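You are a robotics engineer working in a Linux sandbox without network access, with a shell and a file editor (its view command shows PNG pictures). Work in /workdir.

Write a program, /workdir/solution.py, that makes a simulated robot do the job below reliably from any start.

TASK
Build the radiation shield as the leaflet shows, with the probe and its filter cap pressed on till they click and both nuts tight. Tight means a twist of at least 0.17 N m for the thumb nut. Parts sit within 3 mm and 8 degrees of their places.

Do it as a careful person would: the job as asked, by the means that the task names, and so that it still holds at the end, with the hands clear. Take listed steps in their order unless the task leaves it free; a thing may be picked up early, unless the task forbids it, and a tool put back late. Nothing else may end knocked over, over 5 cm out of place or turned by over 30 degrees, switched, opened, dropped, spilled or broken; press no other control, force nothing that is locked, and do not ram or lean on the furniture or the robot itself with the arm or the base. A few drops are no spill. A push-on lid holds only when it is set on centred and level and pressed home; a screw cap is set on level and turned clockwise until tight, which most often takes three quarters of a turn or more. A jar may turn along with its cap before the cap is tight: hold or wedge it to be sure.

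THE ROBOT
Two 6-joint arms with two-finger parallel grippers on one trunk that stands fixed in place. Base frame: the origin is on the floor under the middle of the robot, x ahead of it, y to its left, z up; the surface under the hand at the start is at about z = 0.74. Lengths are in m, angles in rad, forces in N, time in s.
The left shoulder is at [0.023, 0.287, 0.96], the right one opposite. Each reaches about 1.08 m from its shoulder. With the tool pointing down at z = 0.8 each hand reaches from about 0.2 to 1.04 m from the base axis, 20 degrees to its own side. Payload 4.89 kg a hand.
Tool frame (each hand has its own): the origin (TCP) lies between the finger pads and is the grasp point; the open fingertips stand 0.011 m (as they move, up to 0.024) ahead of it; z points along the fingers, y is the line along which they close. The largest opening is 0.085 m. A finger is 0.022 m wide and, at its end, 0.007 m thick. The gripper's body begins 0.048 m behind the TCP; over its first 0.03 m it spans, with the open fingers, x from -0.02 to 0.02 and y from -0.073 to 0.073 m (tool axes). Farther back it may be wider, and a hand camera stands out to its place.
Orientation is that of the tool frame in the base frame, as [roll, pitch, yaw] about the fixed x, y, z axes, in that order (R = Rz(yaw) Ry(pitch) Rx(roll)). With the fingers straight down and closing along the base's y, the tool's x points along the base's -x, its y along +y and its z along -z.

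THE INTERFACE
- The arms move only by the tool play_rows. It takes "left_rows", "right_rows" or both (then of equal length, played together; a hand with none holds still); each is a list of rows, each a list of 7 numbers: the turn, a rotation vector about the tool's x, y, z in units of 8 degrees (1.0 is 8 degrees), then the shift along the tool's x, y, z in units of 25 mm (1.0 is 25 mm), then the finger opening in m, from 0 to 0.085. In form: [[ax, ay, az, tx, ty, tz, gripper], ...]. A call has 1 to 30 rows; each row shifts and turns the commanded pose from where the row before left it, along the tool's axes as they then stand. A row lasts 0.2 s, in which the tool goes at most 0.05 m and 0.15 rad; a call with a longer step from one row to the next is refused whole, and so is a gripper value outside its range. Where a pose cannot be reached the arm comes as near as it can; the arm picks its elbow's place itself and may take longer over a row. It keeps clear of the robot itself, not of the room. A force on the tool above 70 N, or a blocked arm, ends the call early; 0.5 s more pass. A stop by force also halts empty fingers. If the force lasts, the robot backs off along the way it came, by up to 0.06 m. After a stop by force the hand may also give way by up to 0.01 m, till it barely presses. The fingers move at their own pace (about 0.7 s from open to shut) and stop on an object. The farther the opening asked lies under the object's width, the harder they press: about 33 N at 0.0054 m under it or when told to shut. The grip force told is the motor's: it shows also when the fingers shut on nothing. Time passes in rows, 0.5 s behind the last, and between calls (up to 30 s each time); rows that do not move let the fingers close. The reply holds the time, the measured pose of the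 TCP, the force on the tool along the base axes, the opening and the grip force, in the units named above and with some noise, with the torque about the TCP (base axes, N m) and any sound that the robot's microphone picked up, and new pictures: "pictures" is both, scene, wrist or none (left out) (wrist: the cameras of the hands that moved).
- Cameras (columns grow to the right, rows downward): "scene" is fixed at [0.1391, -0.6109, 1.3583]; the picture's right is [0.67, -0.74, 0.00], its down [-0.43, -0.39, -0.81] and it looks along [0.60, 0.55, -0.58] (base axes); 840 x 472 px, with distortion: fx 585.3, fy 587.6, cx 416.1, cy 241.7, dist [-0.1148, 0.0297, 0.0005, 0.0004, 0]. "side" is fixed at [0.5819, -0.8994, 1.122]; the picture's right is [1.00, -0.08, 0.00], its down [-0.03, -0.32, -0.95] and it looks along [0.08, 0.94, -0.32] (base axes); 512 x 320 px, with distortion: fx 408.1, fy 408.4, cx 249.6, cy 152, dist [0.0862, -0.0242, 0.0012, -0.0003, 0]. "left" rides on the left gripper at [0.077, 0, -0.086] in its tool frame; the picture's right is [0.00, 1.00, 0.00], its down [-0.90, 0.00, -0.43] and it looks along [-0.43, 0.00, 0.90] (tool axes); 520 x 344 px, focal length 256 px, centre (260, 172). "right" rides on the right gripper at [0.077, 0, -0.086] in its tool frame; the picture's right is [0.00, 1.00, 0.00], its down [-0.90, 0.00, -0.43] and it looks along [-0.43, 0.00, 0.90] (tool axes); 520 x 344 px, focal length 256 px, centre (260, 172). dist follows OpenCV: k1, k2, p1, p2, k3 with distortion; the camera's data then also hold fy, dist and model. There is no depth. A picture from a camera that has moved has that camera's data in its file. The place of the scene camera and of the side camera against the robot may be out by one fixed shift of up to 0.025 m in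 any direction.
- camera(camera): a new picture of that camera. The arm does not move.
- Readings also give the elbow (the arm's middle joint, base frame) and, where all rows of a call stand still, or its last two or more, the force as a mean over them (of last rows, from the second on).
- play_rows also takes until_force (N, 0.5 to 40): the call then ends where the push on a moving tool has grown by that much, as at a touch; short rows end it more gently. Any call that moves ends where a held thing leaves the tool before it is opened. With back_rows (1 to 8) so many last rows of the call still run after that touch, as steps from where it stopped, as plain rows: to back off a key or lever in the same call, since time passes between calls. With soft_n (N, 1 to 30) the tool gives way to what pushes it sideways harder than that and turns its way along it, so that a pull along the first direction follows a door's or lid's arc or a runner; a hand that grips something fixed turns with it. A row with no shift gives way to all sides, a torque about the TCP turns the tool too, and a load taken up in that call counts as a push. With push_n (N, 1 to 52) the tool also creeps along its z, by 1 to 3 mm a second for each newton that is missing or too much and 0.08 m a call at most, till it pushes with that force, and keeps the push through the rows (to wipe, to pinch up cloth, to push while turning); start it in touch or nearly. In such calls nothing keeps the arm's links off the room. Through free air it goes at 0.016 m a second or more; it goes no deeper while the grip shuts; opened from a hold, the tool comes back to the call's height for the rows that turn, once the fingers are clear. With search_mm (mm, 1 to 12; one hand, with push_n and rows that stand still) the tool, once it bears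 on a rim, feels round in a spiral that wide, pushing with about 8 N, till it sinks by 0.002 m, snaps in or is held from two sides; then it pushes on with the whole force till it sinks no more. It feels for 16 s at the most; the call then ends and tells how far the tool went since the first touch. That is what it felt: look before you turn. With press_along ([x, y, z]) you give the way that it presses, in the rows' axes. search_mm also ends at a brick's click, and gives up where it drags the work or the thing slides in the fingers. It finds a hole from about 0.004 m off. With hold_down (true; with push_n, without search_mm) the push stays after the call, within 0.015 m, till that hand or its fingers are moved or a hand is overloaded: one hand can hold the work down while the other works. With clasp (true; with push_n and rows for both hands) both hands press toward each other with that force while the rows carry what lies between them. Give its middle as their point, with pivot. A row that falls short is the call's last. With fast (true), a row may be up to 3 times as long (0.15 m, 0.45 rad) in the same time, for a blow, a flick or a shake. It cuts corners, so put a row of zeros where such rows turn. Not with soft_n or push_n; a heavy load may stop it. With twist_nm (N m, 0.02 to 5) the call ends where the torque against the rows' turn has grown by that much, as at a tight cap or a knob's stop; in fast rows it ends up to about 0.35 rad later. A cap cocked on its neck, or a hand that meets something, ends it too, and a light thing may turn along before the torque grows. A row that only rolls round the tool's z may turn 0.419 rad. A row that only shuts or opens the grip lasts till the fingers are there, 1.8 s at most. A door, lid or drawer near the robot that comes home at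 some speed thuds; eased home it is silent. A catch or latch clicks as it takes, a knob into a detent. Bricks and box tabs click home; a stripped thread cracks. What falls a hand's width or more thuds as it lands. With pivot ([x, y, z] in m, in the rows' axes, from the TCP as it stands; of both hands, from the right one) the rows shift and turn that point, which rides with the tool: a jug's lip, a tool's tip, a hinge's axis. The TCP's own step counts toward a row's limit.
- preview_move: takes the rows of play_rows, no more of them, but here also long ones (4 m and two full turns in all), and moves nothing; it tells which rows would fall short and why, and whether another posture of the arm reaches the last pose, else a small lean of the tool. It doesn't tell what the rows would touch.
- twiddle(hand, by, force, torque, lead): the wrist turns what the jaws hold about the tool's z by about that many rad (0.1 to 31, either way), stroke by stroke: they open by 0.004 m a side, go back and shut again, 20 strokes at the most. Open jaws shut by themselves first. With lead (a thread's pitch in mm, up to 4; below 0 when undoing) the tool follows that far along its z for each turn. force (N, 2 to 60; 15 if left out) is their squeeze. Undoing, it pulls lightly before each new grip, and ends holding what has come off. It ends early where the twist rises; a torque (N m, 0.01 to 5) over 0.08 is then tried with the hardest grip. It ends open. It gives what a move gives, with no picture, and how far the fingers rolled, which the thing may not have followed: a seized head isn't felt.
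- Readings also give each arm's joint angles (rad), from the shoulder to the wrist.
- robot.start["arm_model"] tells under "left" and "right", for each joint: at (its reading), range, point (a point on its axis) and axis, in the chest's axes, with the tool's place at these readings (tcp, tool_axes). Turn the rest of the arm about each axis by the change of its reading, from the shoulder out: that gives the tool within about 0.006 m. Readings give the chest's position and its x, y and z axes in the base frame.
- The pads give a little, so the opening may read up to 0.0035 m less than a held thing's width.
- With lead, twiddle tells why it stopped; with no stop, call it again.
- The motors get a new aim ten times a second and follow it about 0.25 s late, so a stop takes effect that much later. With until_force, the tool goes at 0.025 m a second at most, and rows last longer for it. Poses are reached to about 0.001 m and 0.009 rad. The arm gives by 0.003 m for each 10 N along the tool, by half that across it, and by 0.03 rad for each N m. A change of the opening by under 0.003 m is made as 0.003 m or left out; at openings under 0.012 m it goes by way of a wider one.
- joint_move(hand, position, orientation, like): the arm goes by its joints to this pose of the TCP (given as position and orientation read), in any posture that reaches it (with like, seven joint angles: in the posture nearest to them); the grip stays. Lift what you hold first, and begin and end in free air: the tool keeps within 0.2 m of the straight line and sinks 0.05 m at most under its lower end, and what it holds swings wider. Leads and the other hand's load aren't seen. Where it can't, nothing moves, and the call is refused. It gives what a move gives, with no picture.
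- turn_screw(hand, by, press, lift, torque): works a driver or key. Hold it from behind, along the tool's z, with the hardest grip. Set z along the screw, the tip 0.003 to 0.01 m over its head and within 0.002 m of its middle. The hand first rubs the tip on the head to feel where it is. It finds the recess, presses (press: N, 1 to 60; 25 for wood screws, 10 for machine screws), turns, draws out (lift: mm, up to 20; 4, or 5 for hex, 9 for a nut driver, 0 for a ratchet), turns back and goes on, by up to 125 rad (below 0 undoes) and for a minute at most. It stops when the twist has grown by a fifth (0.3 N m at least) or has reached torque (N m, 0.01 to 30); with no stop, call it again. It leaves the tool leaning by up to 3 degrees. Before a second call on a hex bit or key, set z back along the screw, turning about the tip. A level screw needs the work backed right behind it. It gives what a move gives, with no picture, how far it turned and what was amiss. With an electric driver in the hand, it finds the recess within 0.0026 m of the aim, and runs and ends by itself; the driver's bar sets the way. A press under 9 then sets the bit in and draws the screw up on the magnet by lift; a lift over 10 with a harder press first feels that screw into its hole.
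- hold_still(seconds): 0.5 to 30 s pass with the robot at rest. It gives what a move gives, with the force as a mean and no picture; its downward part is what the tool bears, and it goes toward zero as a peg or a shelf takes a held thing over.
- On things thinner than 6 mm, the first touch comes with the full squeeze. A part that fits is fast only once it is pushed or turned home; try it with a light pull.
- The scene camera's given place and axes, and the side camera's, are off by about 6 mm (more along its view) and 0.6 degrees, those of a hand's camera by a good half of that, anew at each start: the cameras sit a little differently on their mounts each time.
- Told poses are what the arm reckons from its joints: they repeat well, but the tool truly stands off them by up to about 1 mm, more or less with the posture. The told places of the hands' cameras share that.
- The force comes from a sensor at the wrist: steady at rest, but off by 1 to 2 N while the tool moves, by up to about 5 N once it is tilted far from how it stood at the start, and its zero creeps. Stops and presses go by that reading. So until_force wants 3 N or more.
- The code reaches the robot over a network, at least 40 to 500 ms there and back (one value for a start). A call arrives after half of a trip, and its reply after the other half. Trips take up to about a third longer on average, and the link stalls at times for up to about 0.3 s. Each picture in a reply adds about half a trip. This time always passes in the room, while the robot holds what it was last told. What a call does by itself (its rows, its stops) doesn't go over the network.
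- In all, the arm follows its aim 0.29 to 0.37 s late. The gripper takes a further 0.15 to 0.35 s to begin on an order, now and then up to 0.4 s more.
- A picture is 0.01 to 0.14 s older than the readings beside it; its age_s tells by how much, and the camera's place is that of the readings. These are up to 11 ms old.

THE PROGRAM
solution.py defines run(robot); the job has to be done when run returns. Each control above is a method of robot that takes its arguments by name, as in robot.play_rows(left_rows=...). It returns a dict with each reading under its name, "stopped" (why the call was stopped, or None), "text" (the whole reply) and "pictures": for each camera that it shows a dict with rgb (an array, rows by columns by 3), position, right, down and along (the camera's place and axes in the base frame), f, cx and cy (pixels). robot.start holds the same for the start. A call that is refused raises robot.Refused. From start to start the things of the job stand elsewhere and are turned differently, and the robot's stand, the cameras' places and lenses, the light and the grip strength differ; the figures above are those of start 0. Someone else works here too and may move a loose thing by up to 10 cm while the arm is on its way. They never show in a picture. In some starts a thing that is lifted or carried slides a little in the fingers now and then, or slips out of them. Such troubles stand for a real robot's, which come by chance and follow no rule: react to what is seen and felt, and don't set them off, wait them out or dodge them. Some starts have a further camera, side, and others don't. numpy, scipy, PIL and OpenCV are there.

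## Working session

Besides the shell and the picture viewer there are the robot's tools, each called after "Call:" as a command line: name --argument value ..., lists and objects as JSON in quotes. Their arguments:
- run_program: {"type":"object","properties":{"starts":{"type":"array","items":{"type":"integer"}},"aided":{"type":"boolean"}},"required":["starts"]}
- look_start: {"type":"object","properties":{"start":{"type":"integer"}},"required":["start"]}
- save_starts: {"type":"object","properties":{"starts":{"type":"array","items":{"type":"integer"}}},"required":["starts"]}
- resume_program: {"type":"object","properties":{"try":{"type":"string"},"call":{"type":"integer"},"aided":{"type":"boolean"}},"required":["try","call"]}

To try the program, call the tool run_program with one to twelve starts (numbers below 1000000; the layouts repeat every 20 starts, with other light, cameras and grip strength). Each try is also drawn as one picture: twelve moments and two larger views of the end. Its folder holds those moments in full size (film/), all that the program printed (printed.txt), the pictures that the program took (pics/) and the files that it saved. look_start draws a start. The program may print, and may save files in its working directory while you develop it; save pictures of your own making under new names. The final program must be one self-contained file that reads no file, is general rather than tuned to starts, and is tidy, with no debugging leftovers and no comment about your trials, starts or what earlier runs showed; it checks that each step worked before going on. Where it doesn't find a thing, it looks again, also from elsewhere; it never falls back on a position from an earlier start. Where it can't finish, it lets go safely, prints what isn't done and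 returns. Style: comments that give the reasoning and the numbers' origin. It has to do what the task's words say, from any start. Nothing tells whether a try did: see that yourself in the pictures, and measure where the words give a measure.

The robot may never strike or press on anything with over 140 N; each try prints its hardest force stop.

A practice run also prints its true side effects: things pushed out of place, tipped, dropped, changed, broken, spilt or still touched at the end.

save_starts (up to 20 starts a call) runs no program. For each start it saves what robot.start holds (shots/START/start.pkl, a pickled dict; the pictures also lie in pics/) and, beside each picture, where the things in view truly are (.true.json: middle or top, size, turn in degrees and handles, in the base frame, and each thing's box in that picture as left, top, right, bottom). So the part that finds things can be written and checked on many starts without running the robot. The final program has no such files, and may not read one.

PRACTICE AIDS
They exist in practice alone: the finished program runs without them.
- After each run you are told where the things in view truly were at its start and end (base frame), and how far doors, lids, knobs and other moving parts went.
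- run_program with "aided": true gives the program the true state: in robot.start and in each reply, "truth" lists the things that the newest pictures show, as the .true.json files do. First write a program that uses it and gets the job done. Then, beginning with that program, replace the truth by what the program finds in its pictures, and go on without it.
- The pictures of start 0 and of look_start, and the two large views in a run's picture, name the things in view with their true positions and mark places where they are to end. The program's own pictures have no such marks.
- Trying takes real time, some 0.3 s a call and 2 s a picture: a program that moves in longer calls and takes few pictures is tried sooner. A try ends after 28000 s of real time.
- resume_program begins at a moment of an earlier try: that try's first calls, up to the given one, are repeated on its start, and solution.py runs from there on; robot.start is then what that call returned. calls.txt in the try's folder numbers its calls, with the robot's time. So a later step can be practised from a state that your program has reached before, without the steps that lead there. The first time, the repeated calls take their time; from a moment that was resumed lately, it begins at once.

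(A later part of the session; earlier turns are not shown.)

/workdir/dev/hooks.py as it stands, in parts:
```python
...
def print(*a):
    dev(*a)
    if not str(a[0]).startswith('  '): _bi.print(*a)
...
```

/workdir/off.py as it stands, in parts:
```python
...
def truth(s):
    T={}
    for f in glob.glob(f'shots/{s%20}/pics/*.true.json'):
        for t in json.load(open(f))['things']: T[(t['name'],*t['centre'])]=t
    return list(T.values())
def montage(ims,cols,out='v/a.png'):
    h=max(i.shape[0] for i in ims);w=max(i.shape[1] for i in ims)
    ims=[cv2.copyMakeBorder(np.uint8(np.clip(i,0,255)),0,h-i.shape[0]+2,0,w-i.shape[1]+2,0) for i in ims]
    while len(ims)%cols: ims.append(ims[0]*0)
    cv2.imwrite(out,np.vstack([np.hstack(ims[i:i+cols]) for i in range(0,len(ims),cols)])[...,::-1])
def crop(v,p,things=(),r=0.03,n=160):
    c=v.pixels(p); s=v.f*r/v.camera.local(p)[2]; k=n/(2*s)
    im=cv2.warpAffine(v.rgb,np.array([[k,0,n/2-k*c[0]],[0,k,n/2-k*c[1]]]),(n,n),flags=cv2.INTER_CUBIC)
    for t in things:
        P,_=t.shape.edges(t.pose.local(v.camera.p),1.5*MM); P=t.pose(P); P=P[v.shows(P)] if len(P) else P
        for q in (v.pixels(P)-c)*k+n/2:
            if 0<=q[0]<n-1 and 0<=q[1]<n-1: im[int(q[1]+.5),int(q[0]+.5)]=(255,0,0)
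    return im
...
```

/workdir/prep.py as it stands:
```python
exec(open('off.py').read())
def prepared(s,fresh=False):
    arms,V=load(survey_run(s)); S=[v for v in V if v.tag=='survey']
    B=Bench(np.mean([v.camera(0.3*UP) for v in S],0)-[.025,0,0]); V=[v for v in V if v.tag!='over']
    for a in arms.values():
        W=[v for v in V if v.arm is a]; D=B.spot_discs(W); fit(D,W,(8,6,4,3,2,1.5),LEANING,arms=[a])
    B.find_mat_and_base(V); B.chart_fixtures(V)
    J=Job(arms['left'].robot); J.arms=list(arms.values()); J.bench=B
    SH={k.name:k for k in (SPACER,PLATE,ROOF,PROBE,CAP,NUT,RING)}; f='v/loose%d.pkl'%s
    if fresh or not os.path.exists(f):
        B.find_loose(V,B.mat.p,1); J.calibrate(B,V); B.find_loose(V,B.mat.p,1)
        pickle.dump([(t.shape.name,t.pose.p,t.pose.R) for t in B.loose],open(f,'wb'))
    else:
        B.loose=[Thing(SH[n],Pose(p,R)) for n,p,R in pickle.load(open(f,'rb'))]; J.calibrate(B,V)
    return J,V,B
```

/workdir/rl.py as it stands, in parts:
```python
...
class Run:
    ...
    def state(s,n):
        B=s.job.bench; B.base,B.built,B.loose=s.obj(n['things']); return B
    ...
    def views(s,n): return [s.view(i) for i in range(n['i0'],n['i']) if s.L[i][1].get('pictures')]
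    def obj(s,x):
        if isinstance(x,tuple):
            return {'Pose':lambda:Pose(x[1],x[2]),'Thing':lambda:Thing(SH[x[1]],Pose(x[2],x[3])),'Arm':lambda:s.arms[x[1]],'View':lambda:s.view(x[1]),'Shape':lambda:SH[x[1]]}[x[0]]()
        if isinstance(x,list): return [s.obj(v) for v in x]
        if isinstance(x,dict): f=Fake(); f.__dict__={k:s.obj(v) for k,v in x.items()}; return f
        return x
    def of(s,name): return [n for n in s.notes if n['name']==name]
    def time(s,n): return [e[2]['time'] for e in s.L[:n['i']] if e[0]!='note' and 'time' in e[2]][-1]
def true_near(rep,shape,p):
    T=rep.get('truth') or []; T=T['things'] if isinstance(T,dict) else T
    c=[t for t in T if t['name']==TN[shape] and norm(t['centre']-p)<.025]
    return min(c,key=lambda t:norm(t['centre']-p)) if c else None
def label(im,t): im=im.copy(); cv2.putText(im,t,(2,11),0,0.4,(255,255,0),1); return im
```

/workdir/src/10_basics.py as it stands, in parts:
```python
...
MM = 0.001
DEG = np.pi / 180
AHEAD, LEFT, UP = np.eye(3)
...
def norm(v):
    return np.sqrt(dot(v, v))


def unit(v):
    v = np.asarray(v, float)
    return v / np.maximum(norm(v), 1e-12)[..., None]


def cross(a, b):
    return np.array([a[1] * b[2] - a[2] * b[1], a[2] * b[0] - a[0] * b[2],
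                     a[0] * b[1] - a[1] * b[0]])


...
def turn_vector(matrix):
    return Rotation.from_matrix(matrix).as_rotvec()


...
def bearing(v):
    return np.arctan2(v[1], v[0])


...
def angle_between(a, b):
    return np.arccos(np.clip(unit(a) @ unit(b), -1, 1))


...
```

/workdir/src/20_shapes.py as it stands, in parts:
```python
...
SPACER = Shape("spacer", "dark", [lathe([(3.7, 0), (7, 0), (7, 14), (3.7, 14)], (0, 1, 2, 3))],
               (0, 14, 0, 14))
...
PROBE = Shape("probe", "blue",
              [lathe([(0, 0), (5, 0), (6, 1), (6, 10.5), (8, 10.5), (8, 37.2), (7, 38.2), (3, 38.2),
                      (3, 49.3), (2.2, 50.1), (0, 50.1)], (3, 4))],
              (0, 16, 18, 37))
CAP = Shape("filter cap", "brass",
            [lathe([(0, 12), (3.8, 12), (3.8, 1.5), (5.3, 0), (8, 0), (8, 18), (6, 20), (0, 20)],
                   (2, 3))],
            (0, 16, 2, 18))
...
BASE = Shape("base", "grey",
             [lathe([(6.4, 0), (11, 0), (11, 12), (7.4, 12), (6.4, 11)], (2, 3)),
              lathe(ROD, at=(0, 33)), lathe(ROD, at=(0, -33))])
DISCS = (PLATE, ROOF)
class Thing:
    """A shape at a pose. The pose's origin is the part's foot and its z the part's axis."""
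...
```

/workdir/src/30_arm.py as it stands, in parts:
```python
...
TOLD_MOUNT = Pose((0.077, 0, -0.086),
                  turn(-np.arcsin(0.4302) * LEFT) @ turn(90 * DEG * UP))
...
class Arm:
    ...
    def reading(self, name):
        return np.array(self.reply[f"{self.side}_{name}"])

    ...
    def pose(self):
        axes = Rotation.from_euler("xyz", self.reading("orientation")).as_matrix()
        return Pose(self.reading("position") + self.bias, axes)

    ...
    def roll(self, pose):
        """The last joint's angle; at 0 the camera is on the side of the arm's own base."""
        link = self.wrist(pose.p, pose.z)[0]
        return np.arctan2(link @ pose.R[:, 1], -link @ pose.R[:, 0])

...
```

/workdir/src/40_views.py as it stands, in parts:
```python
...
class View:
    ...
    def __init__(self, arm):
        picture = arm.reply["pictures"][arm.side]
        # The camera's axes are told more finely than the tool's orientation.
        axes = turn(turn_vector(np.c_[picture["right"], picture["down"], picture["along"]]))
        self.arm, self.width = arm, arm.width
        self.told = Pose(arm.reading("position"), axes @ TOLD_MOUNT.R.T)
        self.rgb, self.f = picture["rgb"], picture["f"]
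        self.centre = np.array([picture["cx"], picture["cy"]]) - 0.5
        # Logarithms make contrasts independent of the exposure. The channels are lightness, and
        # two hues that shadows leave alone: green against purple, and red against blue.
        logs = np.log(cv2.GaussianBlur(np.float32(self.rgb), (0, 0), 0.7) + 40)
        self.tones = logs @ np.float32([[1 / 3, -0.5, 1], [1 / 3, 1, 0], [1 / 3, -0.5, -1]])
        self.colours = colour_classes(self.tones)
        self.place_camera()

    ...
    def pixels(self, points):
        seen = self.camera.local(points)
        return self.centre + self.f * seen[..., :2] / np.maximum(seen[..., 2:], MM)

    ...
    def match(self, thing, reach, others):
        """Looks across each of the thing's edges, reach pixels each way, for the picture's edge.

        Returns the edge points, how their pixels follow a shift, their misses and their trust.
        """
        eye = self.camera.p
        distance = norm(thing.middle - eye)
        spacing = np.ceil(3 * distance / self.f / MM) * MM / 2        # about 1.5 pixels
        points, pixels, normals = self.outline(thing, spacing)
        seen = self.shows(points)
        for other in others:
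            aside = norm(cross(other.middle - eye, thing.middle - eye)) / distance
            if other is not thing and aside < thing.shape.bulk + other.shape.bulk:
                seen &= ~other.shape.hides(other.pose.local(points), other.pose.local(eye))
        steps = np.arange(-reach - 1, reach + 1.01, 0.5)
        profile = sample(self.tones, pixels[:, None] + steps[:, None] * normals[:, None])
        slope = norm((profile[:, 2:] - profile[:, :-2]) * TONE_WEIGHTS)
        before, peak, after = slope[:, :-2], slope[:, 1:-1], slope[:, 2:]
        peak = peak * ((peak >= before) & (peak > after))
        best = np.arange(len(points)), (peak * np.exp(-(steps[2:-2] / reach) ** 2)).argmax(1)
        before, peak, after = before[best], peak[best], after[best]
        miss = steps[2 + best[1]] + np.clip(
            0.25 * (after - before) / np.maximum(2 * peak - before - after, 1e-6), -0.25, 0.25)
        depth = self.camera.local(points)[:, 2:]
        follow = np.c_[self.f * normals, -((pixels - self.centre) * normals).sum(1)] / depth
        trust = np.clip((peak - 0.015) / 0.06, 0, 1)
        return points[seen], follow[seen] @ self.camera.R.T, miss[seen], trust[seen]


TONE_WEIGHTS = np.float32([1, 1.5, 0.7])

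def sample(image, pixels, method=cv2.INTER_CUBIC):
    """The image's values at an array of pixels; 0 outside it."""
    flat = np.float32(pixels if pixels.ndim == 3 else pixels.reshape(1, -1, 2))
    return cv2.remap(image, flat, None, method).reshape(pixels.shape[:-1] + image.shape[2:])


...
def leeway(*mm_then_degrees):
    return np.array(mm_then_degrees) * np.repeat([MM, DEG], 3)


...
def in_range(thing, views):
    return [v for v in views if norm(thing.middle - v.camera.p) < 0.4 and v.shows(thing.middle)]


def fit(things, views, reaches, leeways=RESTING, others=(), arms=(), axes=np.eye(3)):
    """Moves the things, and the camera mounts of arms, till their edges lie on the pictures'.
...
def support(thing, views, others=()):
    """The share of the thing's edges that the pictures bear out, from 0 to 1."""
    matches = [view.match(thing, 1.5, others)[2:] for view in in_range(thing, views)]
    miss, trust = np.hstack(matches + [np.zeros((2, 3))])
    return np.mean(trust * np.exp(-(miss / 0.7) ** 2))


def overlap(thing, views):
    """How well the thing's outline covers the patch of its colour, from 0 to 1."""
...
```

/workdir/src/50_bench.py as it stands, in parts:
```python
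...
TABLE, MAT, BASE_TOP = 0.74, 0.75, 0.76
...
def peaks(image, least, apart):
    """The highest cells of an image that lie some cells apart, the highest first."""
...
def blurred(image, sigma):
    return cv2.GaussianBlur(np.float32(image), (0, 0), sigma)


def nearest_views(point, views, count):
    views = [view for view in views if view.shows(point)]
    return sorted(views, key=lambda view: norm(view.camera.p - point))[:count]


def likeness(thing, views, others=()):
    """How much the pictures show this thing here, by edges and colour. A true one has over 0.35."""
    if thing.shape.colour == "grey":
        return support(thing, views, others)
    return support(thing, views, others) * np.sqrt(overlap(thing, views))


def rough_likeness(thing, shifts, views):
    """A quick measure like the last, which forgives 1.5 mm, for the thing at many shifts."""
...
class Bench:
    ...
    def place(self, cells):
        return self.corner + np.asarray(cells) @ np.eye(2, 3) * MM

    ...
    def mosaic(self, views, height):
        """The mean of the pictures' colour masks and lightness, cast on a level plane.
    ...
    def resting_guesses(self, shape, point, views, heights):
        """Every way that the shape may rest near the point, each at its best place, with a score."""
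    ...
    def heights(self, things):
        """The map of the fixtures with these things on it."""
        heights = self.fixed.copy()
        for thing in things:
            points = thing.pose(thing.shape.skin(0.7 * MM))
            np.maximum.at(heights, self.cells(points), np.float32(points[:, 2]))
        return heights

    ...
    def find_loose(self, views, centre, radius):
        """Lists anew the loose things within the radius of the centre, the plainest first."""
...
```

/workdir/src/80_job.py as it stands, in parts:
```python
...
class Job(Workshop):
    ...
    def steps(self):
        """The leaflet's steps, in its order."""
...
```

View /workdir/v/a.png

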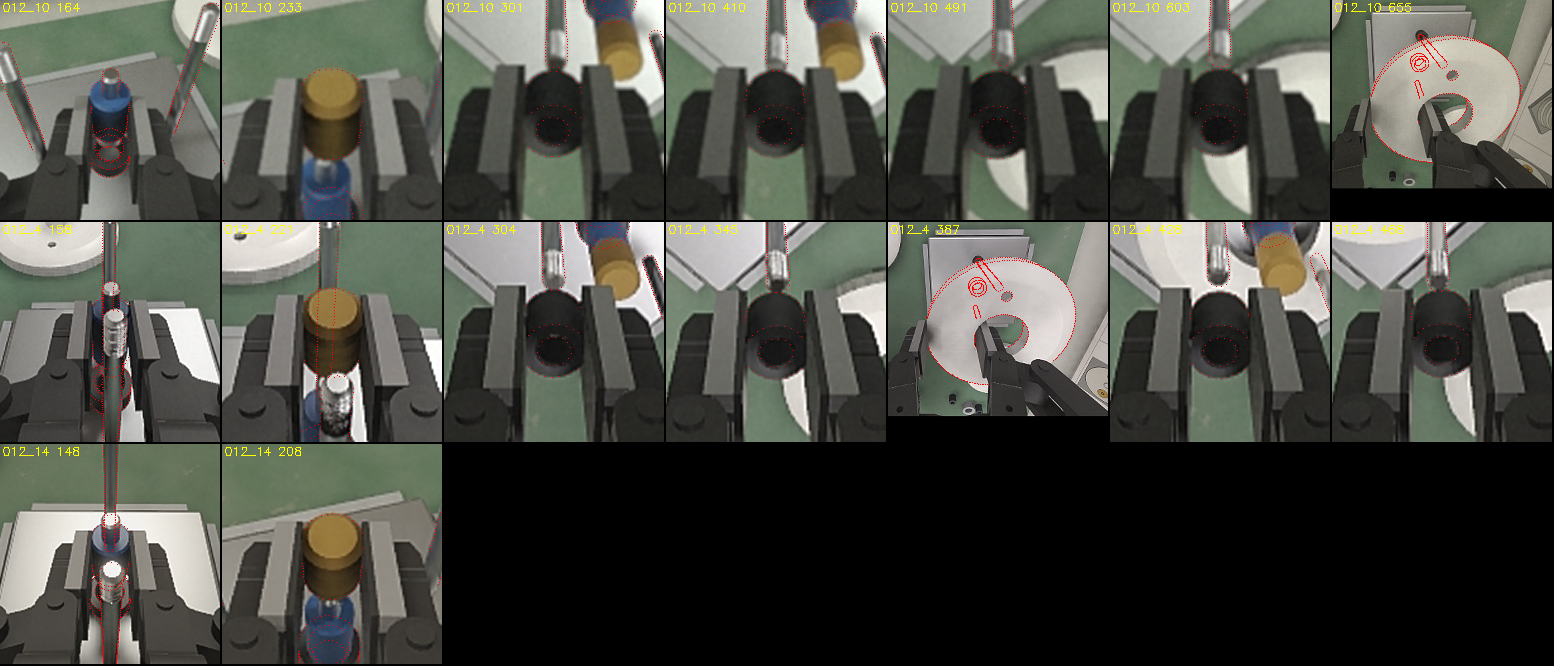

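```bash
cd /workdir && sed -i 's/    return \[v for v in views if norm(thing.middle - v.camera.p) < 0.4 and v.shows(thing.middle)\]/    return [view for view in views if norm(thing.middle - view.camera.p) < 0.4\n            and (abs(view.pixels(thing.middle) - view.centre) < view.centre).all()]/' src/40_views.py && cat > dbg2.py <<'E'
exec(open('rl.py').read()); np.set_printoptions(precision=1)
for name in sys.argv[1:]:
    r=Run(name); print(name)
    for n in r.of('sight'):
        h0,v=r.obj(n['before']); a,b=[Thing(h0.shape,v.tool@h0.pose) for h in(0,1)]; t=true_near(v.reply,a.shape,a.middle)
        z=unit(a.middle-v.camera.p); x=unit(cross(v.tool.R[:,1],z)); ax=np.c_[x,cross(z,x),z]
        fit([b],[v],(5,4,3,2,1.5),leeway(3,1,.01,.01,.01,.01) if a.shape not in DISCS else leeway(3,3,.01,3,3,3),axes=ax)
        print(' ',int(r.time(n)),a.shape.name[-5:],'true-nom(tool)',(t['centre']-a.middle)@v.tool.R/MM if t else None,'fit',((b.middle-a.middle)@ax/MM)[:2],turn_vector(b.pose.R@a.pose.R.T)@v.tool.R/DEG if a.shape in DISCS else '','%.2f %.2f'%(support(a,[v]),support(b,[v])))
    for i,e in enumerate(r.L):
        if e[0]=='play_rows' and e[2]['stopped'] and 'left the tool' in e[2]['stopped']:
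            print(i,e[2]['stopped'],e[2]['right_position'],e[2]['right_width'],r.L[i-2][2]['right_position'] if r.L[i-2][0]!='note' else '',r.L[i-2][2]['right_width'], np.array(e[1]['right_rows'])[:8,3:6].round(1).tolist())
E
python dbg2.py 012_4 012_9 012_14 012_10 | cut -c1-330
```

```text
012_4
  158 probe true-nom(tool) [-0.5  0.1  1. ] fit [0.4 0. ]  0.34 0.41
  221 r cap true-nom(tool) None fit [0.2 0.3]  0.42 0.47
  304 pacer true-nom(tool) [ 0.2 -0.2 -1. ] fit [-0.  -0.2]  0.58 0.57
  345 pacer true-nom(tool) [ 0.6  0.3 -1.5] fit [-0.5 -0.3]  0.29 0.55
  387 plate true-nom(tool) [ 0.1 -0.2 -0.3] fit [ 0.2 -0. ] [ 0.2 -0.1 -0.2] 0.50 0.56
  428 pacer true-nom(tool) [ 0.2  0.2 -0.6] fit [-0.3 -0. ]  0.43 0.57
  468 pacer true-nom(tool) [ 0.5 -0.3 -0.8] fit [ 0.  -0.3]  0.54 0.61
  515 plate true-nom(tool) [-0.8 -0.2  0.7] fit [-0.1 -0.3] [ 0.4 -0.2  0.3] 0.37 0.58
  561 pacer true-nom(tool) [-0.1  0.3 -0.2] fit [ 0.4 -0. ]  0.37 0.61
  603 pacer true-nom(tool) [ 0.4 -0.  -0.5] fit [ 0.1 -0.2]  0.55 0.61
  649 plate true-nom(tool) [-0.9 -0.5  0.3] fit [-0.2  0.5] [ 0.   0.2 -0.5] 0.30 0.56
  712 pacer true-nom(tool) [ 0.6 -0.2 -1.7] fit [-0.3 -0.2]  0.32 0.42
  752 pacer true-nom(tool) [ 0.5 -0.1 -0.3] fit [-0.4 -0.1]  0.33 0.51
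  790 plate true-nom(tool) [-0.1  0.1 -0.7] fit [ 0.5 -0.2] [ 0.2  0.1 -0. ] 0.32 0.58
  828 pacer true-nom(tool) [ 0.8 -0.5 -0.4] fit [-0.  -0.2]  0.52 0.53
  1019 pacer true-nom(tool) [ 0.5 -0.1 -0.4] fit [-0.2 -0. ]  0.38 0.42
277 stopped in row 7 (right hand): the held thing left the tool; the commanded pose is now the measured one [0.5576, -0.1936, 0.8698] 0.0 [0.4842, -0.2806, 0.7773] 0.0141 [[-0.0, 0.0, -0.8], [0.0, 0.0, 0.0], [-0.9, 1.1, -0.2], [-1.0, 1.0, -1.0], [-0.5, 0.5, -0.7], [-0.5, 0.5, -0.7], [-0.6, 0.5, -0.9], [-0.6, 0.4, -0.9]]
012_9
  152 probe true-nom(tool) [ 0.2 -0.3  0.7] fit [ 0.7 -0.1]  0.41 0.47
  221 r cap true-nom(tool) None fit [ 0.  -0.2]  0.65 0.67
  290 pacer true-nom(tool) [0.2 0.5 0.9] fit [-0.  -0.3]  0.54 0.60
  326 pacer true-nom(tool) [-0.6  0.2  0.4] fit [-0.1 -0.3]  0.55 0.61
  372 plate true-nom(tool) [-0.1 -0.2  1.3] fit [ 0.1 -0.5] [ 0.2 -0.   0.3] 0.28 0.55
95 stopped in row 6 (right hand): the held thing left the tool; the commanded pose is now the measured one [0.371, -0.2464, 0.8103] 0.0 [0.3413, -0.3232, 0.776] 0.0137 [[-0.0, 0.0, -0.8], [0.0, 0.0, 0.0], [-0.1, 1.1, 0.0], [-0.3, 1.1, -0.1], [-0.4, 1.0, -0.4], [-0.5, 1.0, -0.4], [-0.6, 0.9, -0.4], [-0.7, 0.8, -0.4]]
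012_14
  148 probe true-nom(tool) [-0.3  0.1  0.5] fit [0.3 0.1]  0.35 0.40
  208 r cap true-nom(tool) None fit [-0.3 -0.1]  0.44 0.47
012_10
  164 probe true-nom(tool) [-0.3 -0.2  0.3] fit [ 0.1 -0.2]  0.36 0.35
  233 r cap true-nom(tool) None fit [-0.5 -0.4]  0.37 0.73
  301 pacer true-nom(tool) [ 0.  -0.  -0.7] fit [-0.3 -0.5]  0.25 0.44
  410 pacer true-nom(tool) [-0.1 -0.5 -0.8] fit [-0.4 -0.4]  0.23 0.45
  491 pacer true-nom(tool) [ 0.7  0.1 -1.6] fit [-0.7 -0.4]  0.13 0.48
  603 pacer true-nom(tool) [-0.3  0.1 -0.4] fit [-0.2 -0.6]  0.29 0.46
  655 plate true-nom(tool) [-0.4  0.4  1.1] fit [-0.1 -0.5] [0.3 0.2 0.1] 0.32 0.63
  695 pacer true-nom(tool) [ 0.4 -0.6 -0.1] fit [-0.3 -0.1]  0.27 0.33
  769 pacer true-nom(tool) [ 0.4 -0.2 -0.7] fit [-0.3 -0.2]  0.27 0.36
  820 plate true-nom(tool) [ 1.  -0.1  0.5] fit [ 0.6 -0.2] [ 0.1 -0.2 -0.1] 0.25 0.52
  921 plate true-nom(tool) [0.3 0.4 0.2] fit [ 0.2 -0.3] [ 0.6  0.6 -0.3] 0.25 0.46
```

```bash
cd /workdir && for s in 9 3 2; do echo == $s; cut -c1-150 runs/012_start$s/dev.txt | sed 's/  */ /g' | uniq -f1 | head -40; done
```

```text
== 9
 98 explored [10, 4, 1, 1, 1, 2, 1] [450. -10.4 760.7] [array([-0.1, 0.1, 0. ]), array([ 0.1, -0.1, 0. ])]
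 136 PICK probe right at [ 405. -265. 759.] lean 89 t15>-74 az89 x0 d3 g5 dr0
 167 built probe [-0.7 -0. -3.7] 1.8 0.65
 175 stop 8.0 over, at [450. -10.7 829.7] stopped in row 13 (right hand): the force on the tool change
 179 #55 heard: snap
 190 built probe [-0.7 -0.3 0.1] 1.9 0.68
 200 PICK filter cap right at [ 346. -406. 748.] lean 90 t14>-74 az89 x0 d4 g5 dr5
 233 built filter cap [0.4 0.2 2. ] 0.7 0.77
 242 stop 3.6 over, at [450.3 -10.2 845.2] stopped in row 15 (right hand): the force on the tool change
 244 #82 heard: snap
 249 built filter cap [0.6 0.2 0.6] 1.0 0.81
 256 PICK spacer right at [ 341. -323. 758.] lean 0 t0>0 az44 x0 d6 g5 dr33
 269 With a spacer of storey 1: stopped in row 6 (right hand): the held thing left the tool; the commanded pose is now the measured one.
 277 PICK spacer right at [ 350. -198. 758.] lean 0 t0>0 az44 x0 d6 g5 dr33
 295 stop 51.3 over, at [449.6 -43.8 871.2] stopped in row 12 (right hand): the force on the tool change
 302 built spacer [ 0.4 -0.7 -0.3] 0.8 0.77
 310 PICK spacer right at [ 293. -362. 758.] lean 0 t-14>-14 az59 x-3 d4 g5 dr30
 336 stop 8.3 over, at [449.9 24.1 828.1] stopped in row 6 (right hand): the force on the tool changed
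 343 built spacer [ 0.3 -0.9 -1.1] 0.7 0.84
 356 PICK louvre plate left at [495. 135. 758.] lean 0 t0>0 az-90 x0 d4 g5 dr56
 386 built louvre plate [-1.1 -0.1 1.4] 0.1 0.88
 400 PICK spacer left at [ 325. -312. 757.] lean 90 t14>-75 az-119 x3 d3 g5 dr10
 411 #155 left hand out of reach, approached as far as the arm can: row 22 (row 22: the arm would meet the other arm; sh
 413 #156 left hand out of reach, approached as far as the arm can: row 3 (row 3: the arm would meet the other arm; shor
 414 #157 left hand out of reach, approached as far as the arm can: row 3 (row 3: the arm would meet the other arm; shor
 414 With a spacer of storey 2: a pose was out of reach.
 429 PICK spacer left at [ 325. -312. 758.] lean 90 t14>-75 az-119 x0 d3 g5 dr8
 440 #164 left hand out of reach, approached as far as the arm can: row 22 (row 22: the arm would meet the other arm; sh
 442 #165 left hand out of reach, approached as far as the arm can: row 3 (row 3: the arm would meet the other arm; shor
 443 #166 left hand out of reach, approached as far as the arm can: row 3 (row 3: the arm would meet the other arm; shor
 443 With a spacer of storey 2: a pose was out of reach.
 458 PICK spacer left at [ 325. -312. 758.] lean 90 t14>-75 az-119 x0 d3 g5 dr8
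 469 #173 left hand out of reach, approached as far as the arm can: row 22 (row 22: the arm would meet the other arm; sh
 470 #174 left hand out of reach, approached as far as the arm can: row 3 (row 3: the arm would meet the other arm; shor
 472 #175 left hand out of reach, approached as far as the arm can: row 3 (row 3: the arm would meet the other arm; shor
 472 With a spacer of storey 2: a pose was out of reach.
 487 PICK spacer left at [ 324. -312. 758.] lean 90 t15>-75 az-119 x0 d3 g5 dr8
 497 #182 left hand out of reach, approached as far as the arm can: row 22 (row 22: the arm would meet the other arm; sh
 499 #183 left hand out of reach, approached as far as the arm can: row 3 (row 3: the arm would meet the other arm; shor
 501 #184 left hand out of reach, approached as far as the arm can: row 3 (row 3: the arm would meet the other arm; shor
== 3
 99 explored [10, 4, 1, 1, 1, 2, 1] [550. -10.1 759.8] [array([ 0.3, -0.2, 0. ]), array([-0.3, 0.2, 0. ])]
 137 PICK probe right at [ 584. -255. 760.] lean 89 t0>0 az-90 x0 d3 g5 dr0
 176 PICK probe left at [463. 218. 758.] lean 90 t-35>55 az0 x-3 d2 g5 dr0
 207 built probe [-0.3 0.1 -4.3] 0.6 0.71
 215 stop 8.5 over, at [550. -10.5 829.3] stopped in row 12 (left hand): the force on the tool changed
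 219 #71 heard: snap
 230 built probe [-0. -0.2 -0.6] 0.3 0.56
 244 PICK filter cap right at [ 495. -337. 759.] lean 90 t14>-75 az88 x0 d4 g5 dr5
 250 With the filter cap: the filter cap has moved.
 261 PICK filter cap right at [ 495. -338. 759.] lean 90 t14>-74 az88 x0 d4 g5 dr5
 267 With the filter cap: the filter cap has moved.
 277 PICK filter cap right at [ 495. -338. 759.] lean 90 t14>-74 az88 x0 d4 g5 dr5
 283 With the filter cap: the filter cap has moved.
 294 PICK filter cap right at [ 495. -338. 760.] lean 88 t14>-72 az89 x0 d4 g5 dr5
 300 With the filter cap: the filter cap has moved.
 300 end sim 300 real 365 cpu 55
== 2
 96 explored [10, 4, 1, 1, 1, 2, 1] [600.1 -59.5 759.1] [array([ 0.8, -0.2, 0. ]), array([-0.8, 0.2, 0. ])]
 207 With the probe: the probe was not where it had been.
 470 end sim 470 real 474 cpu 86
```

```bash
cd /workdir && cat > dbg3.py <<'E'
exec(open('rl.py').read()); np.set_printoptions(precision=1)
def trace(name,t0,t1,shape,n=12):
    r=Run(name); B=r.job.bench; print(name); k=0
    for i,e in enumerate(r.L):
        if e[0]=='play_rows' and t0<e[2]['time']<t1 and 'until_force' in e[1] and k<n:
            side='left' if 'left_rows' in e[1] else 'right'; a=r.arms[side]; a.reply=e[2]; t=true_near(e[2],shape,a.pose(.02*UP)); k+=1
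            print(' ',i,(a.pose.p-B.base.pose.p)/MM,'true',(t['centre']-B.base.pose.p.round(2))/MM if t else None,t['size'] if t and 'size' in t else '',a.reading('force'),'w%.1f'%(a.width/MM),(e[2]['stopped'] or '')[30:90] if k==1 else '')
trace('012_10',300,390,SPACER); trace('012_4',828,900,SPACER,9); trace('012_14',205,280,CAP,8); trace('012_4',220,250,CAP,8)
E
python dbg3.py; ls runs/012_start10/film | head -20
```

```text
012_10
  107 [ -0.8 -34.  125.4] true [ -1. -35. 107.] [0.013, 0.013, 0.014] [-0.9  0.5  0.8] w13.6  the force on the tool changed by as much as was asked; the 
  110 [  0.6 -32.9 124.6] true [  1. -33. 106.] [0.013, 0.013, 0.014] [-0.1  1.2  0.9] w13.6 
  113 [ -0.4 -32.6 124.6] true [  0. -33. 106.] [0.013, 0.013, 0.014] [0.4 0.9 0.2] w13.6 
  116 [ -3.  -31.9 125.3] true [ -3. -33. 107.] [0.013, 0.013, 0.014] [-0.4  0.5  0.8] w13.6 
  119 [ -4.  -34.3 125.4] true [ -4. -35. 107.] [0.013, 0.013, 0.014] [-0.2  0.6  0.6] w13.6 
  122 [ -3.5 -36.1 125.2] true [ -3. -37. 107.] [0.013, 0.013, 0.014] [-0.4  0.9  0.8] w13.6 
  125 [ -0.2 -36.6 125.4] true [  0. -37. 107.] [0.013, 0.013, 0.014] [-0.2  0.7  0.7] w13.6 
  128 [  3.  -34.1 125.1] true [  3. -34. 107.] [0.013, 0.013, 0.014] [-0.6  0.9  0.5] w13.6 
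  131 [  2.2 -31.9 124. ] true [  2. -32. 106.] [0.013, 0.013, 0.014] [-0.9  0.3  0.7] w13.6 
  134 [  1.3 -30.5 123.7] true [  1. -31. 106.] [0.013, 0.013, 0.014] [-0.6  0.5 -0.5] w13.2 
  137 [ -1.8 -29.2 125.2] true [ -2. -30. 107.] [0.013, 0.013, 0.014] [-0.6  0.4  0.7] w13.2 
  140 [ -4.3 -31.1 125. ] true [ -4. -32. 107.] [0.013, 0.013, 0.014] [-0.6  0.8  0.9] w13.2 
012_4
  344 [  4.6 -31.6 124.4] true [ -1. -33. 105.] [0.013, 0.013, 0.014] [0.1 0.7 0.1] w14.1  the force on the tool changed by as much as was asked; the 
  347 [  6.2 -31.5 124.7] true [  1. -33. 105.] [0.013, 0.013, 0.014] [-0.8  1.1  1.5] w14.1 
  350 [  6.8 -29.6 125.8] true [  1. -31. 107.] [0.013, 0.013, 0.014] [0.  0.2 0.8] w14.1 
  353 [  2.8 -29.4 125.9] true [ -3. -31. 107.] [0.013, 0.013, 0.014] [-0.5  1.5  1. ] w14.1 
  356 [  1.8 -31.9 126.1] true [ -4. -33. 107.] [0.013, 0.013, 0.014] [-0.9  1.3  2.5] w14.1 
  359 [  3.3 -34.  125.8] true [ -3. -35. 107.] [0.013, 0.013, 0.014] [-0.3  1.   2.8] w14.1 
  362 [  5.4 -33.1 124.9] true [ -1. -35. 106.] [0.013, 0.013, 0.014] [-0.2  1.8  1.9] w14.1 
  365 [  8.5 -32.3 126.1] true [  3. -34. 107.] [0.013, 0.013, 0.014] [-0.6  1.5  1.7] w14.1 
  368 [  8.8 -29.3 125.9] true [  3. -31. 107.] [0.013, 0.013, 0.014] [-0.2  1.   2.3] w14.1 
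012_14
  73 [-21.7   5.6  71.4] true None  [-0.5  4.9  0. ] w16.0  the force on the tool changed by as much as was asked; the 
  76 [-19.4   6.2  71.6] true None  [-0.1  4.9 -0.1] w16.0 
  79 [-21.1   7.8  72. ] true None  [0.2 4.4 0.3] w16.0 
  82 [-23.3   8.3  72.8] true None  [-0.2  5.   1. ] w16.0 
  85 [-24.4   6.3  72.7] true None  [-0.2  4.5  0.4] w16.0 
  88 [-24.    3.2  73.1] true None  [-0.3  5.   1. ] w16.0 
  91 [-20.2   4.   72.2] true None  [0.4 5.1 0. ] w16.0 
  94 [-18.4   5.7  72.7] true None  [-0.4  4.4  0.2] w16.0 
012_4
  72 [-1.  22.2 67.4] true None  [ 3.2 -2.5  0.3] w15.9  the force on the tool changed by as much as was asked; the 
  75 [ 2.9 23.1 68.2] true None  [ 3.3 -1.1  0.7] w15.9 
  78 [ 1.  24.7 68.4] true None  [ 2.7 -1.1  1.4] w15.9 
  81 [-1.7 25.4 68. ] true None  [ 3.2 -0.9  1.2] w15.9 
  84 [-2.6 22.5 68. ] true None  [ 3.1 -1.4  1.5] w15.9 
  87 [-0.9 20.4 64. ] true None  [ 3.3 -1.1  0.1] w15.9 
00_0s.png
01_41s.png
02_71s.png
03_152s.png
04_197s.png
05_276s.png
06_342s.png
07_473s.png
08_588s.png
09_811s.png
10_950s.png
11_1104s.png
```

```bash
cd /workdir && cat > dbg3.py <<'E'
exec(open('rl.py').read()); np.set_printoptions(precision=1)
ims=[]
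r=Run('012_2'); n=r.of('inspect')[0]; t=r.obj(n['before'])[0]; V=r.views(n); B=r.job.bench
g=Thing(t.shape,t.pose); fit([g],V,(4,3,2,1.5)); print(len(V),support(g,V),overlap(g,V),(g.middle-t.middle)/MM,rough_likeness(g,np.zeros((1,3)),V))
ims+=[crop(v,t.middle,[g],0.05,260) for v in V]
m=B.mosaic(V,MAT+.002); sp=blurred(m['blue'],3.5)-blurred(m['blue'],16); print(sp.max(),[(x.shape.name,(x.middle-t.middle)/MM) for x in r.obj(n['things'])[2] if norm(x.middle-t.middle)<.06])
r=Run('012_3'); n=r.of('pick')[2]; p,V=r.obj(n['before']); t=p.thing; v=r.views(n)[0]; B=r.state(n); t2=r.obj(n['after'])[0].thing
print(support(t,[v]),support(t2,[v]),support(t,V),(t2.middle-t.middle)/MM)
ims+=[crop(w,t.middle,[t2],0.03,260) for w in V+[v]]
montage(ims,5)
# base drift in start 10 and others, by hover views
for name in ('012_10','012_4'):
  r=Run(name); out=[]
  for n in r.of('find_built'):
    B=r.state(n); V=r.views(n); g=Thing(BASE,B.base.pose); fit([g],V,(5,4,3,2,1.5),leeway(3,3,.01,.01,.01,1),B.built); out.append('%d %s %.1f s%.2f'%(r.time(n),((g.pose.p-B.base.pose.p)/MM)[:2],turn_vector(g.pose.R@B.base.pose.R.T)[2]/DEG,support(g,V,B.built)))
  print(name,turn_vector(B.base.pose.R)/DEG,' | '.join(out[:12]))
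E
python dbg3.py
```

```text
2 0.4388100331047029 0.6618542747575006 [0.1 0.8 0.8] [0.4]
0.70230985 [('spacer', array([ 11.8, -29.9,  -3.7]))]
0.11465172483430185 0.10642397568602882 0.5297595856242336 [-0.   0.1  0.5]
012_10 [-0.  -0.2 -0. ] 180 [1.1 1.2] -0.2 s0.52 | 201 [1.3 1.2] -0.5 s0.52 | 255 [1.2 1.3] -0.7 s0.52 | 279 [1.3 1.2] -0.2 s0.54 | 469 [0.9 1.2] -0.3 s0.53 | 626 [0.6 1.3] 0.3 s0.59 | 667 [0.6 0.7] -0.0 s0.25 | 745 [1.5 1.1] 0.7 s0.15 | 789 [2.7 0.4] 0.0 s0.12
012_4 [ 0.1 -0.3 -0. ] 174 [0.3 0.3] -0.1 s0.71 | 194 [0.1 0.3] 0.1 s0.71 | 258 [0.2 0.4] -0.2 s0.68 | 283 [0.5 0.3] 0.1 s0.68 | 321 [0.3 0.1] 0.3 s0.69 | 358 [-0.2  0.1] 0.0 s0.73 | 399 [ 0.2 -0.3] 0.0 s0.61 | 442 [ 0.  -0.4] -0.4 s0.68 | 485 [ 0.  -0.3] 0.6 s0.61 | 529 [-0.  -0.8] -0.7 s0.62 | 579 [ 0.3 -0.3] 0.5 s0.61 | 621 [ 0.  -0.4] 0.4 s0.64
```

View /workdir/v/a.png

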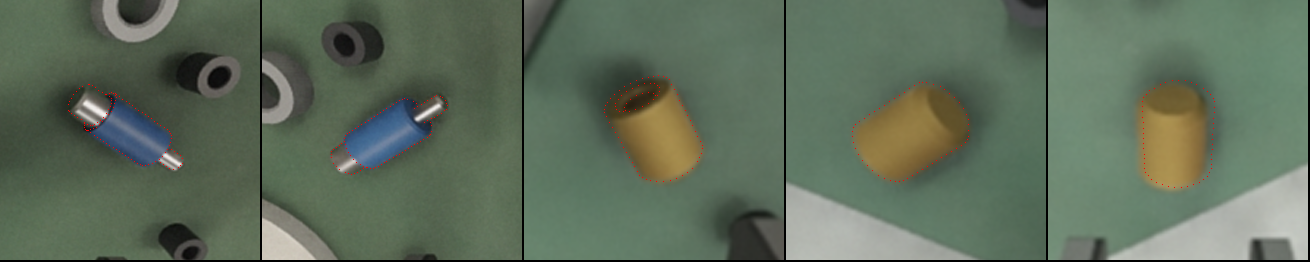

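```bash
cd /workdir && cat > dbg3.py <<'E'
exec(open('rl.py').read()); np.set_printoptions(precision=2)
def resid(t,v):
    g=Thing(t.shape,t.pose); z=unit(t.middle-v.camera.p); x=unit(cross(v.tool.R[:,1],z)); ax=np.c_[x,cross(z,x),z]
    fit([g],[v],(4,3,2,1.5),leeway(3,3,.01,.01,.01,.01),axes=ax); return ((g.middle-t.middle)@ax/MM)[:2]
for name in ('012_3','012_9','012_4','012_10','012_14'):
    r=Run(name); a=r.arms['right']; print(name,(a.mount.p-TOLD_MOUNT.p)/MM,turn_vector(a.mount.R@TOLD_MOUNT.R.T)/DEG)
    for n in [n for n in r.of('pick') if n['before'][0]['arm'][1]=='right'][:4]:
        p,V=r.obj(n['after']); t=p.thing; V=V+r.views(n)[:1]; fit([t],V,(4,4,3,2)); tr=true_near(V[-1].reply,t.shape,t.middle)
        print('  ',t.shape.name[-5:],(t.middle-tr['centre'])/MM if tr else '',' '.join('%d/%d %s'%(a.roll(v.tool)/DEG,angle_between(v.tool.z,-UP)/DEG,resid(t,v)) for v in V),[round(v.reply['pictures']['right'].get('age_s',0),2) for v in V])
E
python dbg3.py
```

```text
012_3 [-7.52  0.07  2.15] [-0.12  0.39 -0.43]
   probe [1.09 1.39 1.71] -74/0 [-0.18  0.  ] -7/0 [-0.09 -0.19] -45/0 [0.28 0.18] [0.12, 0.12, 0.12]
   r cap  -36/0 [-0.05  0.02] 59/0 [-0.22  0.27] 125/15 [-0.56 -1.22] [0.13, 0.13, 0.11]
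   r cap  -11/0 [-0.16 -0.07] 58/0 [0.07 0.01] 125/14 [-0.57 -1.76] [0.12, 0.12, 0.12]
   r cap  -12/0 [-0.13 -0.04] 58/0 [0.03 0.02] 125/14 [-0.72 -1.95] [0.12, 0.11, 0.12]
012_9 [-2.77 -1.77  3.39] [ 0.06  0.05 -0.37]
   probe [ 0.13 -0.57  1.25] 20/0 [ 0.01 -0.01] -51/0 [0.13 0.02] -118/14 [ 0.08 -0.12] [0.09, 0.09, 0.1]
   r cap  -87/0 [-0.09 -0.15] 41/0 [-0.17 -0.11] 107/15 [ 0.24 -0.26] [0.1, 0.09, 0.11]
   pacer [-0.03 -0.13  0.74] 11/0 [-0.12  0.12] -35/0 [0.01 0.05] 6/0 [ 0.06 -0.17] [0.08, 0.09, 0.09]
   pacer [-0.14 -0.31  0.95] -8/0 [ 0.08 -0.09] -29/0 [-0.12 -0.02] 0/0 [0.05 0.12] [0.1, 0.09, 0.09]
012_4 [-1.17 -3.8  -2.64] [-0.3   0.3  -0.21]
   probe [ 0.32  0.12 -0.35] -32/0 [-0.02  0.02] -97/0 [0.1  0.01] -167/14 [ 0.03 -0.01] [0.02, 0.01, 0.03]
   r cap  -1/0 [ 0.04 -0.02] -91/0 [ 0.03 -0.07] -160/15 [-0.11 -0.05] [0.03, 0.03, 0.02]
   pacer [ 0.67  0.43 -0.83] -6/0 [-0.12 -0.07] -22/0 [ 0.16 -0.05] 0/0 [-0.11  0.16] [0.04, 0.04, 0.03]
   pacer [ 0.67 -0.16 -0.79] -7/0 [0.03 0.03] -53/0 [-0.07  0.09] 2/0 [-0.13 -0.11] [0.04, 0.03, 0.04]
012_10 [-0.55 -1.27  1.66] [-0.24  0.17 -0.2 ]
   probe [ 0.19 -0.11 -0.02] 39/0 [-0.01 -0.05] -26/0 [ 0.09 -0.12] -92/24 [-0.14 -0.05] [0.02, 0.04, 0.03]
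   r cap  -55/0 [-0.12  0.01] 11/0 [0.04 0.07] 71/14 [-0.21 -0.16] [0.03, 0.04, 0.04]
   pacer [ 0.37 -0.02 -0.24] -4/0 [-0.01 -0.01] -13/0 [0.03 0.03] 0/0 [-0.12 -0.03] [0.02, 0.02, 0.04]
   pacer [ 0.45 -0.06 -0.42] 22/0 [ 0.08 -0.1 ] -14/0 [-0.12  0.05] -5/0 [-0.03  0.03] [0.04, 0.04, 0.03]
012_14 [ 0.98 -0.32 -3.16] [ 0.19  0.19 -0.24]
   probe [-0.11 -0.12 -0.21] -113/0 [ 0.01 -0.02] -52/0 [ 0.01 -0.15] -1/24 [0.2 0.1] [0.03, 0.03, 0.04]
   r cap  6/0 [0.02 0.01] -83/0 [ 0.07 -0.03] -154/25 [-0.09 -0.06] [0.05, 0.03, 0.02]
```

```bash
cd /workdir && python - <<'E'
p='/workdir/src/40_views.py'; s=open(p).read()
s=s.replace('''        logs = np.log(cv2.GaussianBlur(np.float32(self.rgb), (0, 0), 0.7) + 40)
        self.tones = logs @ np.float32([[1 / 3, -0.5, 1], [1 / 3, 1, 0], [1 / 3, -0.5, -1]])
''','''        self.smooth = cv2.GaussianBlur(np.float32(self.rgb), (0, 0), 0.7) + 40
        self.tones = np.log(self.smooth) @ TONES
''')
s=s.replace('''        profile = sample(self.tones, pixels[:, None] + steps[:, None] * normals[:, None])
''','''        profile = sample(self.smooth, pixels[:, None] + steps[:, None] * normals[:, None])
        profile = DOMAIN(profile) @ TONES
''')
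s=s.replace("TONE_WEIGHTS = ","DOMAIN = lambda p: p / p.mean(1, keepdims=True)\nTONES = np.float32([[1 / 3, -0.5, 1], [1 / 3, 1, 0], [1 / 3, -0.5, -1]])\nTONE_WEIGHTS = ")
open(p,'w').write(s)
E
cat > dbg3.py <<'E'
exec(open('rl.py').read()); np.set_printoptions(precision=2)
def gam(p):
    q=(np.maximum(p-40,0)/255)**2.2+0.05; return q/q.mean(1,keepdims=True)/2
D={'log':np.log,'raw':DOMAIN,'gamma':gam}
for name in ('012_10','012_4','012_9'):
    r=Run(name)
    S=[r.obj(n['before']) for n in r.of('sight')]
    for k,DOMAIN in D.items():
        out={}
        for h,v in S:
            a,b=[Thing(h.shape,v.tool@h.pose) for _ in(0,1)]; z=unit(a.middle-v.camera.p); x=unit(cross(v.tool.R[:,1],z)); ax=np.c_[x,cross(z,x),z]
            fit([b],[v],(4,3,2,2,1.5,1.5),leeway(3,3,30,.01,.01,.01) if a.shape not in DISCS else leeway(3,3,30,3,3,3),axes=ax); out.setdefault(a.shape.name[-5:],[]).append([(b.middle-a.middle)@z/MM,support(b,[v])])
        print(name,k,*['%s %s'%(s,np.mean(o,0)) for s,o in out.items()])
E
python dbg3.py
```

```text
012_10 log probe [2.67 0.47] r cap [0.54 0.72] pacer [4.48 0.59] plate [-0.75  0.61]
012_10 raw probe [1.34 0.49] r cap [-0.07  0.74] pacer [2.4  0.59] plate [-0.61  0.62]
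012_10 gamma probe [-0.41  0.5 ] r cap [-1.54  0.66] pacer [-0.37  0.44] plate [-0.38  0.61]
012_4 log probe [-2.54  0.46] r cap [6.53 0.72] pacer [2.95 0.62] plate [-0.4  0.6]
012_4 raw probe [-3.39  0.44] r cap [5.7  0.73] pacer [1.25 0.62] plate [-0.29  0.6 ]
012_4 gamma probe [-3.21  0.4 ] r cap [4.76 0.72] pacer [-0.94  0.5 ] plate [-0.13  0.6 ]
012_9 log probe [-0.06  0.48] r cap [1.81 0.78] pacer [2.19 0.66] plate [-0.62  0.59]
012_9 raw probe [-0.84  0.49] r cap [1.14 0.79] pacer [0.81 0.68] plate [-0.5  0.6]
012_9 gamma probe [-1.07  0.45] r cap [0.75 0.8 ] pacer [-1.04  0.56] plate [-0.29  0.61]
```

```bash
cd /workdir && python - <<'E'
p='/workdir/src/40_views.py'; s=open(p).read()
s=s.replace("DOMAIN(profile) @ TONES","profile / profile.mean(1, keepdims=True) @ TONES").replace("DOMAIN = lambda p: p / p.mean(1, keepdims=True)\n","")
s=s.replace("self.smooth = cv2.GaussianBlur(np.float32(self.rgb), (0, 0), 0.7) + 40\n        self.tones = np.log(self.smooth) @ TONES","self.smooth = cv2.GaussianBlur(np.float32(self.rgb), (0, 0), 0.7)\n        self.tones = np.log(self.smooth + 40) @ TONES")
s=s.replace("profile / profile.mean(1, keepdims=True) @ TONES","profile / (profile.mean(1, keepdims=True) + 40) @ TONES")
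s=s.replace('''        steps = np.arange(-reach - 1, reach + 1.01, 0.5)
''','''        grain = max(1, self.f * MM / distance)
        reach = np.ceil(2 * reach * grain) / 2
        steps = np.arange(-reach - 1, reach + 1.01, 0.5)
''')
s=s.replace("return points[seen], follow[seen] @ self.camera.R.T, miss[seen], trust[seen]","return points[seen], follow[seen] @ self.camera.R.T / grain, miss[seen] / grain, trust[seen]")
open(p,'w').write(s)
E
cat > insp.py <<'E'
exec(open('rl.py').read()); np.set_printoptions(precision=1)
ims=[]; lk={}
for name in sys.argv[1:]:
    r=Run(name); prev=None; seen=set()
    for n in r.notes:
        if n['name']=='inspect' and prev:
            t=r.obj(n['before'])[0]; key=tuple((t.middle*100).round())
            if key not in seen:
                seen.add(key); V=r.views(n); B=r.state(prev); old=B.loose[:]; R=0.05+t.shape.radius; B.find_loose(V,t.middle,R); new=[x for x in B.loose if x not in old]; old=[x for x in old if x not in B.loose]
                same=lambda a,b:a.shape is b.shape and norm(a.middle-b.middle)<.004 and (angle_between(a.pose.z,b.pose.z)<.25 or a.shape is SPACER and angle_between(a.pose.z,-b.pose.z)<.25)
                for x in new: lk.setdefault(x.shape.name,[]).append(likeness(x,V,B.things))
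                for tag,X,Y in (('lost',old,new),('new',new,old)):
                    for x in X:
                        if not any(same(x,y) for y in Y) and (tag=='new' or norm((x.middle-t.middle)[:2])<R-.006): ims.append(label(np.hstack([crop(v,x.middle,[x],x.shape.bulk+.012,110) for v in V[:2]]),'%s %d %s %.2f'%(name,r.time(n),tag,likeness(x,V,B.things))))
        if n['things']: prev=n
for k,v in lk.items(): print(k,len(v),np.percentile(v,[0,10,50]).round(2).tolist())
if ims: montage(ims[:30],6)
print(len(ims))
E
python insp.py 012_2 012_3 012_4 012_9 012_10 012_14
```

```text
spacer 31 [0.5, 0.73, 0.8]
probe stand 5 [0.35, 0.48, 0.75]
probe 6 [0.56, 0.59, 0.63]
filter cap 6 [0.7, 0.7, 0.79]
thumb nut 5 [0.73, 0.75, 0.8]
louvre plate 9 [0.78, 0.82, 0.84]
6
```

View /workdir/v/a.png

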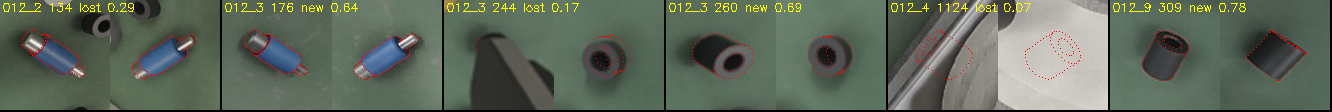

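```bash
cd /workdir && cat > dbg3.py <<'E'
exec(open('rl.py').read()); np.set_printoptions(precision=2)
def explain(B,point,shapes,V):
    V=nearest_views(point,V,4); H=B.heights(t for t in B.things if t.shape in DISCS)
    S=sorted([e for sh in shapes for e in B.resting_guesses(sh,point,V,H)],key=lambda e:-e[0]); seen={}
    for sc,k,g in S:
        seen[k]=seen.get(k,0)+1
        if seen[k]<=2:
            m=g.middle; fit([g],V,(4,3,2,1.5),others=B.things); print('   ',k[0].name,k[1],'%.2f'%sc,m/MM,g.middle/MM,'az %d'%(bearing(g.pose.z)/DEG),'%.2f %.2f'%(support(g,V,B.things),overlap(g,V)))
r=Run('012_2'); n=r.of('inspect')[0]; t=r.obj(n['before'])[0]; V=r.views(n); B=r.job.bench; B.loose=[x for x in B.loose if x.shape is not PROBE]
print(t.middle/MM,bearing(t.pose.z)/DEG); explain(B,t.middle*[1,1,0]+MAT*UP,[PROBE],V)
m=B.mosaic(V,MAT+.002); sp=(blurred(m['blue'],3.5)-blurred(m['blue'],16))*(norm((B.grid-t.middle)[...,:2])<.058); print(sp.max(),[B.place(c)/MM for c in peaks(sp,.3,12)])
exec(open('prep.py').read().split('\n',1)[1])
for s in (5,17):
    J,V,B=prepared(s)
    for x in truth(s):
        if x['name']=='rod spacer' and min(norm(t.middle-x['centre']) for t in B.loose if t.shape is SPACER)>.004:
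            c=np.array(x['centre']); print(s,c/MM,[(t.shape.name,t.middle/MM) for t in B.loose if norm(t.middle-c)<.03]); B.loose=[t for t in B.loose if norm(t.middle-c)>.01]; explain(B,c*[1,1,0]+MAT*UP,[SPACER],V)
            m=B.mosaic(V,MAT+.002); print([((blurred(m[k],3.5)-blurred(m[k],16))*(norm((B.grid-c)[...,:2])<.008)).max() for k in('dark','grey')])
E
python dbg3.py
```

```text
[ 557.12 -309.71  761.47] -144.29787028581228
    probe 0 0.37 [ 555.52 -309.71  775.05] [ 556.09 -309.62  774.67] az -91 0.24 0.64
    probe 90 0.34 [ 558.72 -308.11  758.  ] [ 558.85 -307.64  758.63] az -147 0.38 0.62
    probe 90 0.33 [ 560.32 -306.51  758.  ] [ 560.89 -306.21  757.9 ] az 31 0.32 0.64
0.70230985 [array([ 557.23, -308.98,  750.  ]), array([ 549.23, -317.98,  750.  ])]
5 [ 496. -390.  757.] [('probe stand', array([ 499.74, -372.08,  756.24]))]
    spacer 0 0.65 [ 496. -390.  757.] [ 495.73 -390.18  756.99] az -45 0.77 0.63
    spacer 90 0.47 [ 496. -390.  757.] [ 496.21 -389.11  757.02] az 166 0.40 0.65
    spacer 90 0.46 [ 496. -390.  757.] [ 495.86 -389.4   756.98] az 2 0.45 0.65
[np.float32(0.63350123), np.float32(0.64015317)]
17 [ 517. -383.  747.] [('spacer', array([ 518.55, -378.18,  747.06]))]
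    spacer 0 0.50 [ 517.  -379.8  747. ] [ 517.16 -379.79  747.01] az -170 0.44 0.57
    spacer 90 0.44 [ 518.6 -378.2  747. ] [ 518.66 -378.03  747.03] az 72 0.36 0.58
    spacer 90 0.42 [ 518.6 -378.2  747. ] [ 519.19 -377.91  746.95] az 65 0.36 0.57
    spacer 0 0.17 [ 518.6 -370.2  757. ] [ 518.64 -370.59  756.97] az 22 0.22 0.25
[np.float32(0.60177314), np.float32(0.22244275)]
```

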